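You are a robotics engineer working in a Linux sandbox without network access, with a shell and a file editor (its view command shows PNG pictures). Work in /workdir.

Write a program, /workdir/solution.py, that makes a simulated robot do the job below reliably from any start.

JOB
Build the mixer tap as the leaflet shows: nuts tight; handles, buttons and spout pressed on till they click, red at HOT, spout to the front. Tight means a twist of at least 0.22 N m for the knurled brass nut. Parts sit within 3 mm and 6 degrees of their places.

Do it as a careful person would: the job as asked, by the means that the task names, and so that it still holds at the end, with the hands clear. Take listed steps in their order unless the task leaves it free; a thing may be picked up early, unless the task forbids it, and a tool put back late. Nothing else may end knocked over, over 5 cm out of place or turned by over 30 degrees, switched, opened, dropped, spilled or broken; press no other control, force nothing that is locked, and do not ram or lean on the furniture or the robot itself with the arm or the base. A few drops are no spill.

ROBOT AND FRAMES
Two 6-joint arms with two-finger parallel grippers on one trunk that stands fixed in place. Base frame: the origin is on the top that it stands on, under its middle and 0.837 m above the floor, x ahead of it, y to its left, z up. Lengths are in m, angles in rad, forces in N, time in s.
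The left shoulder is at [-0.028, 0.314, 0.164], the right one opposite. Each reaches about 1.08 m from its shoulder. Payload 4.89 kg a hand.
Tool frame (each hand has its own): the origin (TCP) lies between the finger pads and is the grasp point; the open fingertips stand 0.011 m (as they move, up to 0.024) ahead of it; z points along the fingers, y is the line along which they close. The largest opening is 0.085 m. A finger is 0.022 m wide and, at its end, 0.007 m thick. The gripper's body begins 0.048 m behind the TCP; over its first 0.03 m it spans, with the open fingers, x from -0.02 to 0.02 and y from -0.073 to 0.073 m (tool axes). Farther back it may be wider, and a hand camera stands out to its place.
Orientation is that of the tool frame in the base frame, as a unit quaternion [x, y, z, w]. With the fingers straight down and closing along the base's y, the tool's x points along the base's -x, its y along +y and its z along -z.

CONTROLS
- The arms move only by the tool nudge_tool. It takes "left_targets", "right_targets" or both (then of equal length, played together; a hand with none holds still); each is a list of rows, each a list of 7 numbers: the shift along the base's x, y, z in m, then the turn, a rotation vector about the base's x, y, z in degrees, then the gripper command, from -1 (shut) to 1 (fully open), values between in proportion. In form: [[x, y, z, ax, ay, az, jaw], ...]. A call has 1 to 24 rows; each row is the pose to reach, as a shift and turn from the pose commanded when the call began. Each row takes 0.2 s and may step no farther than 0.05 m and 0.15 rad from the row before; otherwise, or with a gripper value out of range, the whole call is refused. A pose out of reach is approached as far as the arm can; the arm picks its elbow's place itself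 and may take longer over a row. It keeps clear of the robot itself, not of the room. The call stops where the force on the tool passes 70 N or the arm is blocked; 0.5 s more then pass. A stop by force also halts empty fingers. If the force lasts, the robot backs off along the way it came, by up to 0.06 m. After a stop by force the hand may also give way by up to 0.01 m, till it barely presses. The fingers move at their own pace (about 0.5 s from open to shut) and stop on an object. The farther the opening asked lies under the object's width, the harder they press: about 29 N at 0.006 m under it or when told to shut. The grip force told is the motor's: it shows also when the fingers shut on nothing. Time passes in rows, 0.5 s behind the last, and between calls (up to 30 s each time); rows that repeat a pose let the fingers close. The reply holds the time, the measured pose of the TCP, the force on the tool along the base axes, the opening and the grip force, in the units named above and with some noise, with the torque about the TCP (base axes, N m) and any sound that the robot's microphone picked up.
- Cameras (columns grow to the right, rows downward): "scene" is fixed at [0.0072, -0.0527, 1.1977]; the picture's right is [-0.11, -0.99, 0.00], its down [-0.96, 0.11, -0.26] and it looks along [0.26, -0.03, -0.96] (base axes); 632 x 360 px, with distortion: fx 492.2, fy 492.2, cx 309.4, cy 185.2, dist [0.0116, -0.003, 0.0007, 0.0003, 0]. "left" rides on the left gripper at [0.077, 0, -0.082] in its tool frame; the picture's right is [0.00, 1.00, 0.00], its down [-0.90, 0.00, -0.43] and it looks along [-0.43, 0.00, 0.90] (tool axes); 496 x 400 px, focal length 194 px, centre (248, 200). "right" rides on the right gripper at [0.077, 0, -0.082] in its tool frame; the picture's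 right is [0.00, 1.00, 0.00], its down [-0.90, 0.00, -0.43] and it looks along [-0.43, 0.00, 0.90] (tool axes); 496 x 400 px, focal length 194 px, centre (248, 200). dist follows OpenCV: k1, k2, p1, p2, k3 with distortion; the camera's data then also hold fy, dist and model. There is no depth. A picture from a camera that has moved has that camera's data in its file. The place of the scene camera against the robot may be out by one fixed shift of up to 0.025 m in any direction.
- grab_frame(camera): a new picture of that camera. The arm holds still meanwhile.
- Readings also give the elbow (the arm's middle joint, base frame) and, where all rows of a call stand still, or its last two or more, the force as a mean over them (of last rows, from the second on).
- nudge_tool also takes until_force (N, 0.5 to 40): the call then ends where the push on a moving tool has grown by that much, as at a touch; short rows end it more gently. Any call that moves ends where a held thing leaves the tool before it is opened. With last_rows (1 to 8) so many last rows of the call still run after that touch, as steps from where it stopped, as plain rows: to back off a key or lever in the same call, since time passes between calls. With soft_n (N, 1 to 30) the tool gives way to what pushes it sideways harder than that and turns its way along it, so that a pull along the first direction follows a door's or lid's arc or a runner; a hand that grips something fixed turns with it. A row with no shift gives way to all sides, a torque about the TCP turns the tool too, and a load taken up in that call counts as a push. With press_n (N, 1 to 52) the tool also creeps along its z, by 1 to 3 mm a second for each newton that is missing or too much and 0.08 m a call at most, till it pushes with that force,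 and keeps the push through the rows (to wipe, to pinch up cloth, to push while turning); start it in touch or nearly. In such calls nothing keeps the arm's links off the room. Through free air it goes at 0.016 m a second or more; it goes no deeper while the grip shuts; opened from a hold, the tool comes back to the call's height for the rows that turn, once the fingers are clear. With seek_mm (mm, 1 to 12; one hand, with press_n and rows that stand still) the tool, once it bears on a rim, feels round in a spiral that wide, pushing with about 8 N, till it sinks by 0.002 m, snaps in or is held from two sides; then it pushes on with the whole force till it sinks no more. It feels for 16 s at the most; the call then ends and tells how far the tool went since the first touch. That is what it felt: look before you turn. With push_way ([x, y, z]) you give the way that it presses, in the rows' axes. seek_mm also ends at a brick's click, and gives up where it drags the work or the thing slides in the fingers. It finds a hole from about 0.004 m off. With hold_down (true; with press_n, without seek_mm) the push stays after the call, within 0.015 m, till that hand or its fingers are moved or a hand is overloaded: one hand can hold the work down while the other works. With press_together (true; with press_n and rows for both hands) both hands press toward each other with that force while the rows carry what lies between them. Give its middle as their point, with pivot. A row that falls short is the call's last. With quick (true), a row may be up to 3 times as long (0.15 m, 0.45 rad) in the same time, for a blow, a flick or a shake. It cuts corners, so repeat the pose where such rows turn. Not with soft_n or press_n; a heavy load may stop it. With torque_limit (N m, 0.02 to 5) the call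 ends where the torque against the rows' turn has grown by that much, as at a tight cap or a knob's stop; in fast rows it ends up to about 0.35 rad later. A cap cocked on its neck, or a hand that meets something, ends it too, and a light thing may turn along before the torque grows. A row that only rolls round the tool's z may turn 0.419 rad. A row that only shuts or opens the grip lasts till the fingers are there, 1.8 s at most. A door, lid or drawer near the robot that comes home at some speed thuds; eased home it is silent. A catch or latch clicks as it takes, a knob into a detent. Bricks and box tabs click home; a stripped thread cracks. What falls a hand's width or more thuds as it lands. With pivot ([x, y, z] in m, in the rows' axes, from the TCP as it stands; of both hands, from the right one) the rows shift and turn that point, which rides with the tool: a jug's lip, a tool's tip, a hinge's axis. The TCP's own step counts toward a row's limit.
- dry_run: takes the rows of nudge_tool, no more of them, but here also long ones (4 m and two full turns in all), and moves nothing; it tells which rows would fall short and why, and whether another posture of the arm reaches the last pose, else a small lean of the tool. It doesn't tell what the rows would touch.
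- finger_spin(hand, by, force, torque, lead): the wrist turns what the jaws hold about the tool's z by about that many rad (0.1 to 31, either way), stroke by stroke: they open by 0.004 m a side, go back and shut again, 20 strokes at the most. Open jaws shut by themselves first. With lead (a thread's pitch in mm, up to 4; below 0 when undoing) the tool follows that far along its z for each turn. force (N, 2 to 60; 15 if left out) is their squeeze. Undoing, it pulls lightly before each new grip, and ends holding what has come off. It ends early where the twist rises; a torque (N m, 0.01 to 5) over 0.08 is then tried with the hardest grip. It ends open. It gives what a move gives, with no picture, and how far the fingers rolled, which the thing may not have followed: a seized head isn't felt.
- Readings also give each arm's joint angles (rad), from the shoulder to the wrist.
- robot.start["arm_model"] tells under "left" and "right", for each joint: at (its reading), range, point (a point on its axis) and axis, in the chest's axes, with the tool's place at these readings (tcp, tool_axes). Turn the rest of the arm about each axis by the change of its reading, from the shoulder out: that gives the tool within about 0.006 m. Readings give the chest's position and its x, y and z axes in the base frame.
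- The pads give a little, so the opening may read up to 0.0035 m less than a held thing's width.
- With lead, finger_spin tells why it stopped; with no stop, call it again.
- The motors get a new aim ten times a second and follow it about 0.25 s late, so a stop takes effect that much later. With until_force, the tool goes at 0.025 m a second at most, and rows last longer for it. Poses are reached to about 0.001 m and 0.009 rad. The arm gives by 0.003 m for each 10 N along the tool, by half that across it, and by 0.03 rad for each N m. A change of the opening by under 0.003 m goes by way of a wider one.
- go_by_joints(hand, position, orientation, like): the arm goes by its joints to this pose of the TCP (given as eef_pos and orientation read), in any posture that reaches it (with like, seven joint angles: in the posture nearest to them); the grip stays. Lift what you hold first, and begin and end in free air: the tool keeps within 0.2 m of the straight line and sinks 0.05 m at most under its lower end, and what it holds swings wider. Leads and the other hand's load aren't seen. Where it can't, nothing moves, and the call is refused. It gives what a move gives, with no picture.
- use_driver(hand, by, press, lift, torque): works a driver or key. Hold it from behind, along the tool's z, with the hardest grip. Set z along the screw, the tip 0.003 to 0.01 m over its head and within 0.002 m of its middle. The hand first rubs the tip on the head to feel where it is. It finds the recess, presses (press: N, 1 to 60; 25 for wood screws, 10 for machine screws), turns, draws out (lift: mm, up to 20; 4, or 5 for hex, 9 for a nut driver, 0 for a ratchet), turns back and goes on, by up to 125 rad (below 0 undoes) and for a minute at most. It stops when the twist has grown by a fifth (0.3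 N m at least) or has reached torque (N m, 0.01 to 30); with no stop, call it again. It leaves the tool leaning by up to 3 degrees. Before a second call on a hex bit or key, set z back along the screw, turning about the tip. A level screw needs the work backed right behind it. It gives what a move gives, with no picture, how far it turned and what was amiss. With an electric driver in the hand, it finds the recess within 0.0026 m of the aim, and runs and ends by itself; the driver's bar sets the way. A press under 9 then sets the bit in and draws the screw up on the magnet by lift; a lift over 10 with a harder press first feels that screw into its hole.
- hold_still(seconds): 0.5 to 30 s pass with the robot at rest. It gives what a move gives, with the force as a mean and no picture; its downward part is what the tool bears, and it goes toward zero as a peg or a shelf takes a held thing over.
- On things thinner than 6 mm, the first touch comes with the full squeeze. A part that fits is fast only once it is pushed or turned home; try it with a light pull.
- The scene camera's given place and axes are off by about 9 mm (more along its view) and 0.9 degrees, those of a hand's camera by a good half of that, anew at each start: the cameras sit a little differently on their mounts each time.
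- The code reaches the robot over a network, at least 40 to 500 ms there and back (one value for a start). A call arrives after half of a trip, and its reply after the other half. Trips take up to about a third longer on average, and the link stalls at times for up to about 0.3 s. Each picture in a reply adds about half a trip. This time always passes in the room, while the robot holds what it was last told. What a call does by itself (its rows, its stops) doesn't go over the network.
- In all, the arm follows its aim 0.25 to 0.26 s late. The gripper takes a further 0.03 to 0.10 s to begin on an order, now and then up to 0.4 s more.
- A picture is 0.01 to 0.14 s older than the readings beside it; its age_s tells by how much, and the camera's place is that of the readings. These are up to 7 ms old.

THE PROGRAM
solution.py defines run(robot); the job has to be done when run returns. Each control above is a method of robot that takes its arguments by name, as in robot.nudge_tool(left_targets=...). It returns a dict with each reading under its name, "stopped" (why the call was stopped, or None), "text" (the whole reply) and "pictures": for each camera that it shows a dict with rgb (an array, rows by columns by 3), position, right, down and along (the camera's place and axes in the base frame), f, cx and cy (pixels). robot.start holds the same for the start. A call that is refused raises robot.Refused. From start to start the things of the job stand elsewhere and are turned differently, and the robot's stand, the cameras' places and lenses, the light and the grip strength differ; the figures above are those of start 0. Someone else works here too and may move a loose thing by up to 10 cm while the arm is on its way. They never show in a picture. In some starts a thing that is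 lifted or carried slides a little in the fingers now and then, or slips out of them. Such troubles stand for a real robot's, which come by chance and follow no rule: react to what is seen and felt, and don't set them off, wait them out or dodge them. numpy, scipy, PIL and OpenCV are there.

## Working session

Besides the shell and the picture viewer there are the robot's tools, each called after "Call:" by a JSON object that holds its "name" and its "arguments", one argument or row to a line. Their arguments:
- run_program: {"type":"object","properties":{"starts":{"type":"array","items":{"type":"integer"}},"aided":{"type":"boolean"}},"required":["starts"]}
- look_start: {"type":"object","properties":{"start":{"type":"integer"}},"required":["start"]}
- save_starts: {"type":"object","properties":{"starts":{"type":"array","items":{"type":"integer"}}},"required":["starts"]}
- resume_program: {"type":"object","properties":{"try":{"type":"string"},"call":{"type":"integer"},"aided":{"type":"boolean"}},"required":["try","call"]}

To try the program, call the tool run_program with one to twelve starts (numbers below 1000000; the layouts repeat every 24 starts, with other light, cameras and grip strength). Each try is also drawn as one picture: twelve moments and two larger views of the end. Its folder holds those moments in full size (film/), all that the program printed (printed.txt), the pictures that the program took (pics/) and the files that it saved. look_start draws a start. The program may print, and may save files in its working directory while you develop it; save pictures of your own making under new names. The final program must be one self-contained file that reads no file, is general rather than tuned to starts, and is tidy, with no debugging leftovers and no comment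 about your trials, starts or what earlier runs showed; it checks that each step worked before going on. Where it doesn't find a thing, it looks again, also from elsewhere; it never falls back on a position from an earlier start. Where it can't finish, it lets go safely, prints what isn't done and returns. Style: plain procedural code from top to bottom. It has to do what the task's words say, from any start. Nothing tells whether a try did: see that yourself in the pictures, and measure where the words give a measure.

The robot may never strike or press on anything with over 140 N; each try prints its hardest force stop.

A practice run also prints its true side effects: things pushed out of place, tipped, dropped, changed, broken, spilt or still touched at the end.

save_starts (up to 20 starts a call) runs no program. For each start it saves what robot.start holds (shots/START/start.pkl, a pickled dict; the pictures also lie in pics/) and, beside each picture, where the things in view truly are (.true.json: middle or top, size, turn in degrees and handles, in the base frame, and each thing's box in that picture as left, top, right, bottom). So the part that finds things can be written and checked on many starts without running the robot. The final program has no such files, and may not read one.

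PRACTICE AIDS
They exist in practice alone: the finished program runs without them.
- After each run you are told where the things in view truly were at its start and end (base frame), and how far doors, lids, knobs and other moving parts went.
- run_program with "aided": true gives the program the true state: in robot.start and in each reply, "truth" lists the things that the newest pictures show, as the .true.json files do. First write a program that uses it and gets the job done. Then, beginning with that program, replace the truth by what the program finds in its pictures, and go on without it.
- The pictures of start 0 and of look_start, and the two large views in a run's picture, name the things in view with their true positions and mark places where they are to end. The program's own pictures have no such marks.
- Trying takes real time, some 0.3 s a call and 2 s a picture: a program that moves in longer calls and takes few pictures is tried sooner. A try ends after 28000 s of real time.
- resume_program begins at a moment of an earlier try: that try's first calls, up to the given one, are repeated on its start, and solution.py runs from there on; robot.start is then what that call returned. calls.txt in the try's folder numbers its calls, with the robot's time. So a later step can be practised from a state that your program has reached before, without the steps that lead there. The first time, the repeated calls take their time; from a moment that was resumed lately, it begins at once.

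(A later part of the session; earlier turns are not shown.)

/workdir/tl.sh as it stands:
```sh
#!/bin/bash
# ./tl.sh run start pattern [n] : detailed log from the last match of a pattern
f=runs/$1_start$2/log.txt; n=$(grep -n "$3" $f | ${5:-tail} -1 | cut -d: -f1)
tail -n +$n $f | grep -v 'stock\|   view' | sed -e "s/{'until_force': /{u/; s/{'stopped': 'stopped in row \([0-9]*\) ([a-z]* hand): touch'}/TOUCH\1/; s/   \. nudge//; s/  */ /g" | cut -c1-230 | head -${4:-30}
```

```bash
cd /workdir && ./tl.sh 034 2 "===== red button 1" 200 head | grep  "guide\|foot\|press\|=====\|PLACED\|heard\|TROUBLE\|plan" | cut -c1-220 | head -75
```

```text
[840 1551s] ===== red button 1
[840 1551s] plan red button right lean 7 [0, 0] room 9.4 open 32 tilt 0 [ 241.8 -523.3 19. ] -> [ 399.5 -213.8 105. ]
[859 1585s] guide 0.50 handle top-socket [-0.2 0.2 0. ] TRUTH-est [ 37.9 146.7 -1.5] tilt 0 yaw -14.0
[861 1589s] right 3 {u5} [ 399.3 -210.7 154. ] F [0.5, -0.1, -0.4] w 0.0175 foot [ -0.7 -0. 126.4] 
[862 1590s] right 3 {u5} [ 399.1 -210.8 144.8] F [0.1, 0.3, -0.2] w 0.0175 foot [ -0.9 -0.1 117.2] 
[863 1591s] right 1 {u5} [ 399.4 -210.8 141.5] F [-0.3, 0.6, -1.1] w 0.0175 foot [ -0.6 -0.1 113.9] 
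[865 1595s] right 11 {u3.5} [ 400. -210.5 132.8] F [0.0, -0.9, -0.3] w 0.0175 foot [ 0.1 0.2 105.2] {'stopped': 'stopped in row 10 (right hand): touch', 'heard': 'snap'}
[865 1595s] seated foot [ 0.1 0.2 105.2] clicked True
[869 1599s] PLACED red button TRUTH-est [-0.4 -0.4 0. ] tilt 0 yaw 3.0
[869 1599s] ===== blue button 3
[869 1599s] plan blue button right lean 7 [0, 0] room 3.7 open 32 tilt 0 [479.1 -62.1 12. ] -> [436.7 -66.1 105. ]
[897 1659s] TROUBLE the fingers did not get the blue button
[897 1659s] ===== blue button 3
[953 1759s] plan blue button right lean 0 [0, 0] room 8.9 open 32 tilt 0 [ 244.8 -583.3 19. ] -> [436.6 -66.4 105. ]
[969 1801s] guide 0.53 handle top-socket [ 0.1 -1. 0. ] TRUTH-est [-0.8 0.7 -1.5] tilt 0 yaw -14.0
[971 1805s] right 3 {u5} [438.2 -66.8 152.2] F [0.4, -0.1, 0.2] w 0.0169 foot [ 0.5 -1.1 125.9] 
[972 1806s] right 2 {u5} [438.1 -66.6 144.2] F [0.0, 0.2, -0.2] w 0.0169 foot [ 0.4 -0.9 117.9] 
[973 1807s] right 1 {u5} [438.3 -66.8 140.1] F [-0.9, 0.0, -0.4] w 0.0169 foot [ 0.6 -1.1 113.8] 
[978 1814s] right 11 {u3.5} [437.2 -66.1 134. ] F [-1.8, 0.0, -1.1] w 0.0169 foot [ -0.5 -0.4 107.7] {'stopped': 'stopped in row 7 (right hand): touch', 'heard': 'snap'}
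[978 1814s] seated foot [ -0.5 -0.4 107.7] clicked True
[982 1818s] PLACED blue button TRUTH-est [-0.5 -0.2 0. ] tilt 0 yaw 18.0
[982 1818s] ===== spring 2
[982 1818s] plan spring right lean 0 [0, 0] room 8.7 open 38 tilt 0 [ 282.1 -574. 10. ] -> [ 418.3 -139.9 63.5]
[998 1846s] guide 0.64 riser top-socket [-1. -0.3 0. ] TRUTH-est [-0. -0.4 0. ] tilt 0 yaw -42.0
[1000 1850s] right 3 {u5} [ 417.5 -139.7 219.6] F [0.4, 0.0, 0.0] w 0.0244 foot [ -0.9 -0.2 166.2] 
[1001 1851s] right 3 {u5} [ 417. -140. 210.3] F [-0.4, -0.5, -0.2] w 0.0244 foot [ -1.4 -0.5 156.9] 
[1002 1852s] right 1 {u5} [ 417.1 -139.9 205.9] F [1.4, 0.4, -0.6] w 0.0244 foot [ -1.3 -0.4 152.5] 
[1007 1860s] right 24 {u3.5} [ 418. -140.6 197.1] F [-0.3, 0.5, 0.4] w 0.0244 foot [ -0.5 -1. 143.7] TOUCH10
[1013 1871s] right 24 {u3.5} [ 418.4 -139.9 172.3] F [2.6, -2.6, 0.7] w 0.0244 foot [ -0.1 -0.3 118.9] 
[1014 1877s] right 24 {u3.5} [ 418.6 -140.5 143.2] F [2.2, -3.0, 0.5] w 0.0244 foot [ 0. -0.9 89.8] 
[1015 1882s] right 24 {u3.5} [ 418.5 -140. 116.3] F [0.4, -1.0, 0.7] w 0.0244 foot [-0.1 -0.4 62.9] TOUCH24
[1015 1882s] seated foot [-0.1 -0.4 62.9] clicked False
[1019 1887s] PLACED spring TRUTH-est [-0.4 1.5 -0.5] tilt 0 yaw 105.0
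[1019 1887s] ===== collar 2
[1019 1887s] plan collar right lean 0 [0, 0] room 10.0 open 42 tilt 0 [ 512.3 -338.8 0. ] -> [ 418.4 -139.9 123.5]
[1035 1913s] guide 0.75 riser top-socket [-1.4 0. 0. ] TRUTH-est [ 0.4 -0.1 0. ] tilt 0 yaw -42.0
[1037 1917s] right 3 {u5} [ 417.1 -139.8 190.7] F [0.0, 0.7, 0.2] w 0.0284 foot [ -1.2 0. 164.6] 
[1038 1918s] right 2 {u5} [ 416.9 -139.9 182.8] F [0.0, -0.8, 1.1] w 0.0284 foot [ -1.3 0. 156.7] 
[1039 1919s] right 1 {u5} [ 416.3 -140.5 179.3] F [1.0, -0.1, -0.9] w 0.0284 foot [ -1.8 -0.5 153.2] 
[1041 1926s] right 24 {u3.5} [ 417.6 -139.5 150.4] F [-0.3, -0.3, 0.4] w 0.0284 foot [ -0.7 0.3 124.3] 
[1042 1928s] right 4 {u3.5} [ 417.8 -139.8 148.8] F [0.2, -0.7, 0.5] w 0.0284 foot [ -0.5 -0. 122.7] TOUCH3
[1042 1928s] seated foot [ -0.5 -0. 122.7] clicked False
[1046 1931s] PLACED collar TRUTH-est [ 0.1 -0.2 -0.5] tilt 0 yaw 73.0
[1046 1931s] ===== spout 2
[1046 1931s] plan spout right lean 0 [0, 0] room 7.0 open 30 tilt 0 [ 435. -480. 10.] -> [ 418. -139.7 134. ]
```

```bash
cd /workdir && for s in 0 2 3 4; do grep -h "refit_load" runs/034_start$s/log.txt | sed -e 's/  */ /g' | cut -c1-150; echo; done
```

```text
[18 37s] refit_load score 0.83 [ 0. 0. -0.] turn [0. 0. 0.] TRUTH-est [-0.2 0.1 1.5] tilt 5 yaw -89.0
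[47 73s] refit_load score 0.77 [0. 0. 0.] turn [-0. -0. 0.] TRUTH-est [-0. -0.4 1.9] tilt 10 yaw -75.0
[74 107s] refit_load score 0.82 [-0. 0. 0.] turn [-0. 0. 0.] TRUTH-est [ 0.1 -0.2 1.2] tilt 3 yaw -75.0
[101 142s] refit_load score 0.75 [ 0. -0. 0.] turn [-0. 0. -0.] TRUTH-est [ 0.3 0.5 -0.5] tilt 0 yaw -51.0
[129 189s] refit_load score 0.75 [ 0. -0. 0.] turn [-0. 0. 0.] TRUTH-est [-0.3 -0.2 -0.3] tilt 0 yaw -53.0
[158 228s] refit_load score 0.76 [-0. 0. -0.] turn [0. 0. 0.] TRUTH-est [ 0. 1.1 -0.2] tilt 0 yaw -30.0
[221 321s] refit_load score 0.76 [-0. 0. 0.] turn [ 0. -0. -0.] TRUTH-est [-0.2 0.2 -0.1] tilt 0 yaw 111.0

[17 37s] refit_load score 0.79 [0. 0. 0.] turn [0. 0. 0.] TRUTH-est [0.7 0.5 0.2] tilt 0 yaw -72.0
[43 75s] refit_load score 0.66 [-0. 0. 0.] turn [0. 0. 0.] TRUTH-est [0.3 0.2 1.5] tilt 1 yaw -76.0
[71 117s] refit_load score 0.75 [-0. 0. 0.] turn [-0. 0. -0.] TRUTH-est [-0.6 0.2 1.2] tilt 2 yaw -58.0
[99 157s] refit_load score 0.78 [-0. 0. 0.] turn [-0. 0. -0.] TRUTH-est [ 0.1 -0.3 0.3] tilt 1 yaw -115.0
[131 217s] refit_load score 0.67 [0. 0. 0.] turn [-0. -0. 0.] TRUTH-est [-0.2 -1.2 0.1] tilt 0 yaw 34.0
[157 258s] refit_load score 0.69 [ 0. 0. -0.] turn [-0. -0. 0.] TRUTH-est [-0.1 1. -0.1] tilt 0 yaw -42.0
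[185 304s] refit_load score 0.77 [ 0. -0. -0.] turn [ 0. 0. -0.] TRUTH-est [ 0.7 -0.4 -0.6] tilt 0 yaw -26.0
[301 522s] refit_load score 0.77 [-0. 0. -0.] turn [ 0. -0. 0.] TRUTH-est [ 0.4 0.2 -0.5] tilt 0 yaw -51.0
[483 860s] refit_load score 0.78 [0. 0. 0.] turn [-0. 0. 0.] TRUTH-est [ 0.5 -0.1 -0.2] tilt 1 yaw -19.0
[676 1291s] refit_load score 0.64 [-0. 0. 0.] turn [-0. 0. -0.] TRUTH-est [-0.5 -0.7 -0.6] tilt 0 yaw -42.0
[720 1362s] refit_load score 0.65 [-0. 0. -0.] turn [ 0. -0. -0.] TRUTH-est [-0.8 0.1 0.3] tilt 1 yaw 14.0
[784 1463s] refit_load score 0.45 [ 0. 0. -0.] turn [0. 0. 0.] TRUTH-est [ 0.2 -0.4 0.5] tilt 3 yaw -15.0
[815 1515s] refit_load score 0.34 [ 0. 0. -0.] turn [ 0. 0. -0.] TRUTH-est [-0.2 -0.8 -0.1] tilt 0 yaw -14.0
[859 1585s] refit_load score 0.79 [-0. 0. 0.] turn [-0. 0. 0.] TRUTH-est [ 0.2 -0.9 0.6] tilt 1 yaw 3.0
[969 1801s] refit_load score 0.85 [-0. 0. -0.] turn [0. 0. 0.] TRUTH-est [-0.1 -0.1 -0.2] tilt 0 yaw 18.0
[998 1846s] refit_load score 0.50 [-0. -0. 0.] turn [-0. -0. -0.] TRUTH-est [0. 1.9 0.1] tilt 1 yaw 105.0
[1035 1913s] refit_load score 0.65 [0. 0. 0.] turn [ 0. -0. 0.] TRUTH-est [-0.2 0.1 -0.2] tilt 1 yaw 74.0

[20 39s] refit_load score 0.81 [-0. 0. 0.] turn [-0. -0. 0.] TRUTH-est [-0.5 -0.3 2. ] tilt 5 yaw -73.0
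[47 74s] refit_load score 0.73 [-0. 0. -0.] turn [ 0. -0. -0.] TRUTH-est [-0.4 0.4 1.5] tilt 4 yaw -75.0
[75 109s] refit_load score 0.81 [-0. -0. -0.] turn [ 0. 0. -0.] TRUTH-est [-0.6 -0.6 1.7] tilt 2 yaw -60.0
[100 142s] refit_load score 0.73 [-0. 0. 0.] turn [ 0. -0. -0.] TRUTH-est [-0.4 -0.4 -0.1] tilt 0 yaw 123.0
[132 197s] refit_load score 0.81 [-0. 0. -0.] turn [-0. -0. -0.] TRUTH-est [ 0.8 -0.1 -0.5] tilt 0 yaw -57.0
[163 237s] refit_load score 0.74 [-0. 0. 0.] turn [ 0. 0. -0.] TRUTH-est [-0.8 0.2 -0. ] tilt 0 yaw -46.0
[192 281s] refit_load score 0.84 [-0. -0. 0.] turn [0. 0. 0.] TRUTH-est [-0.2 0.6 -0.7] tilt 0 yaw 29.0
[555 870s] refit_load score 0.82 [-0. -0. 0.] turn [ 0. 0. -0.] TRUTH-est [ 0.8 0.4 -0.1] tilt 0 yaw -85.0
[1414 1968s] refit_load score 0.83 [-0. -0. 0.] turn [0. 0. 0.] TRUTH-est [-0.7 -0.2 0.1] tilt 0 yaw 138.0
[1515 2159s] refit_load score 0.69 [-0. -0. 0.] turn [-0. -0. -0.] TRUTH-est [ 0.7 -0.2 -0.2] tilt 0 yaw -105.0

[18 35s] refit_load score 0.80 [ 0. 0. -0.] turn [-0. 0. -0.] TRUTH-est [-0.2 -0.6 2.2] tilt 5 yaw -60.0
[44 68s] refit_load score 0.82 [-0. 0. 0.] turn [-0. -0. -0.] TRUTH-est [-0.3 -0.5 1.3] tilt 2 yaw -75.0
[71 100s] refit_load score 0.65 [-0. 0. 0.] turn [-0. -0. -0.] TRUTH-est [-0.4 -0.3 -0.1] tilt 0 yaw -76.0
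[101 137s] refit_load score 0.72 [ 0. -0. 0.] turn [ 0. 0. -0.] TRUTH-est [-0.7 -0.2 0.8] tilt 0 yaw 116.0
[130 183s] refit_load score 0.69 [-0. -0. 0.] turn [0. 0. 0.] TRUTH-est [ 0. -0.9 0.1] tilt 0 yaw -78.0
[158 218s] refit_load score 0.74 [-0. 0. 0.] turn [-0. 0. -0.] TRUTH-est [-0.4 0.6 -0. ] tilt 0 yaw -45.0
[183 254s] refit_load score 0.81 [-0. 0. 0.] turn [-0. -0. -0.] TRUTH-est [-0.5 0.7 0.2] tilt 0 yaw -59.0
```

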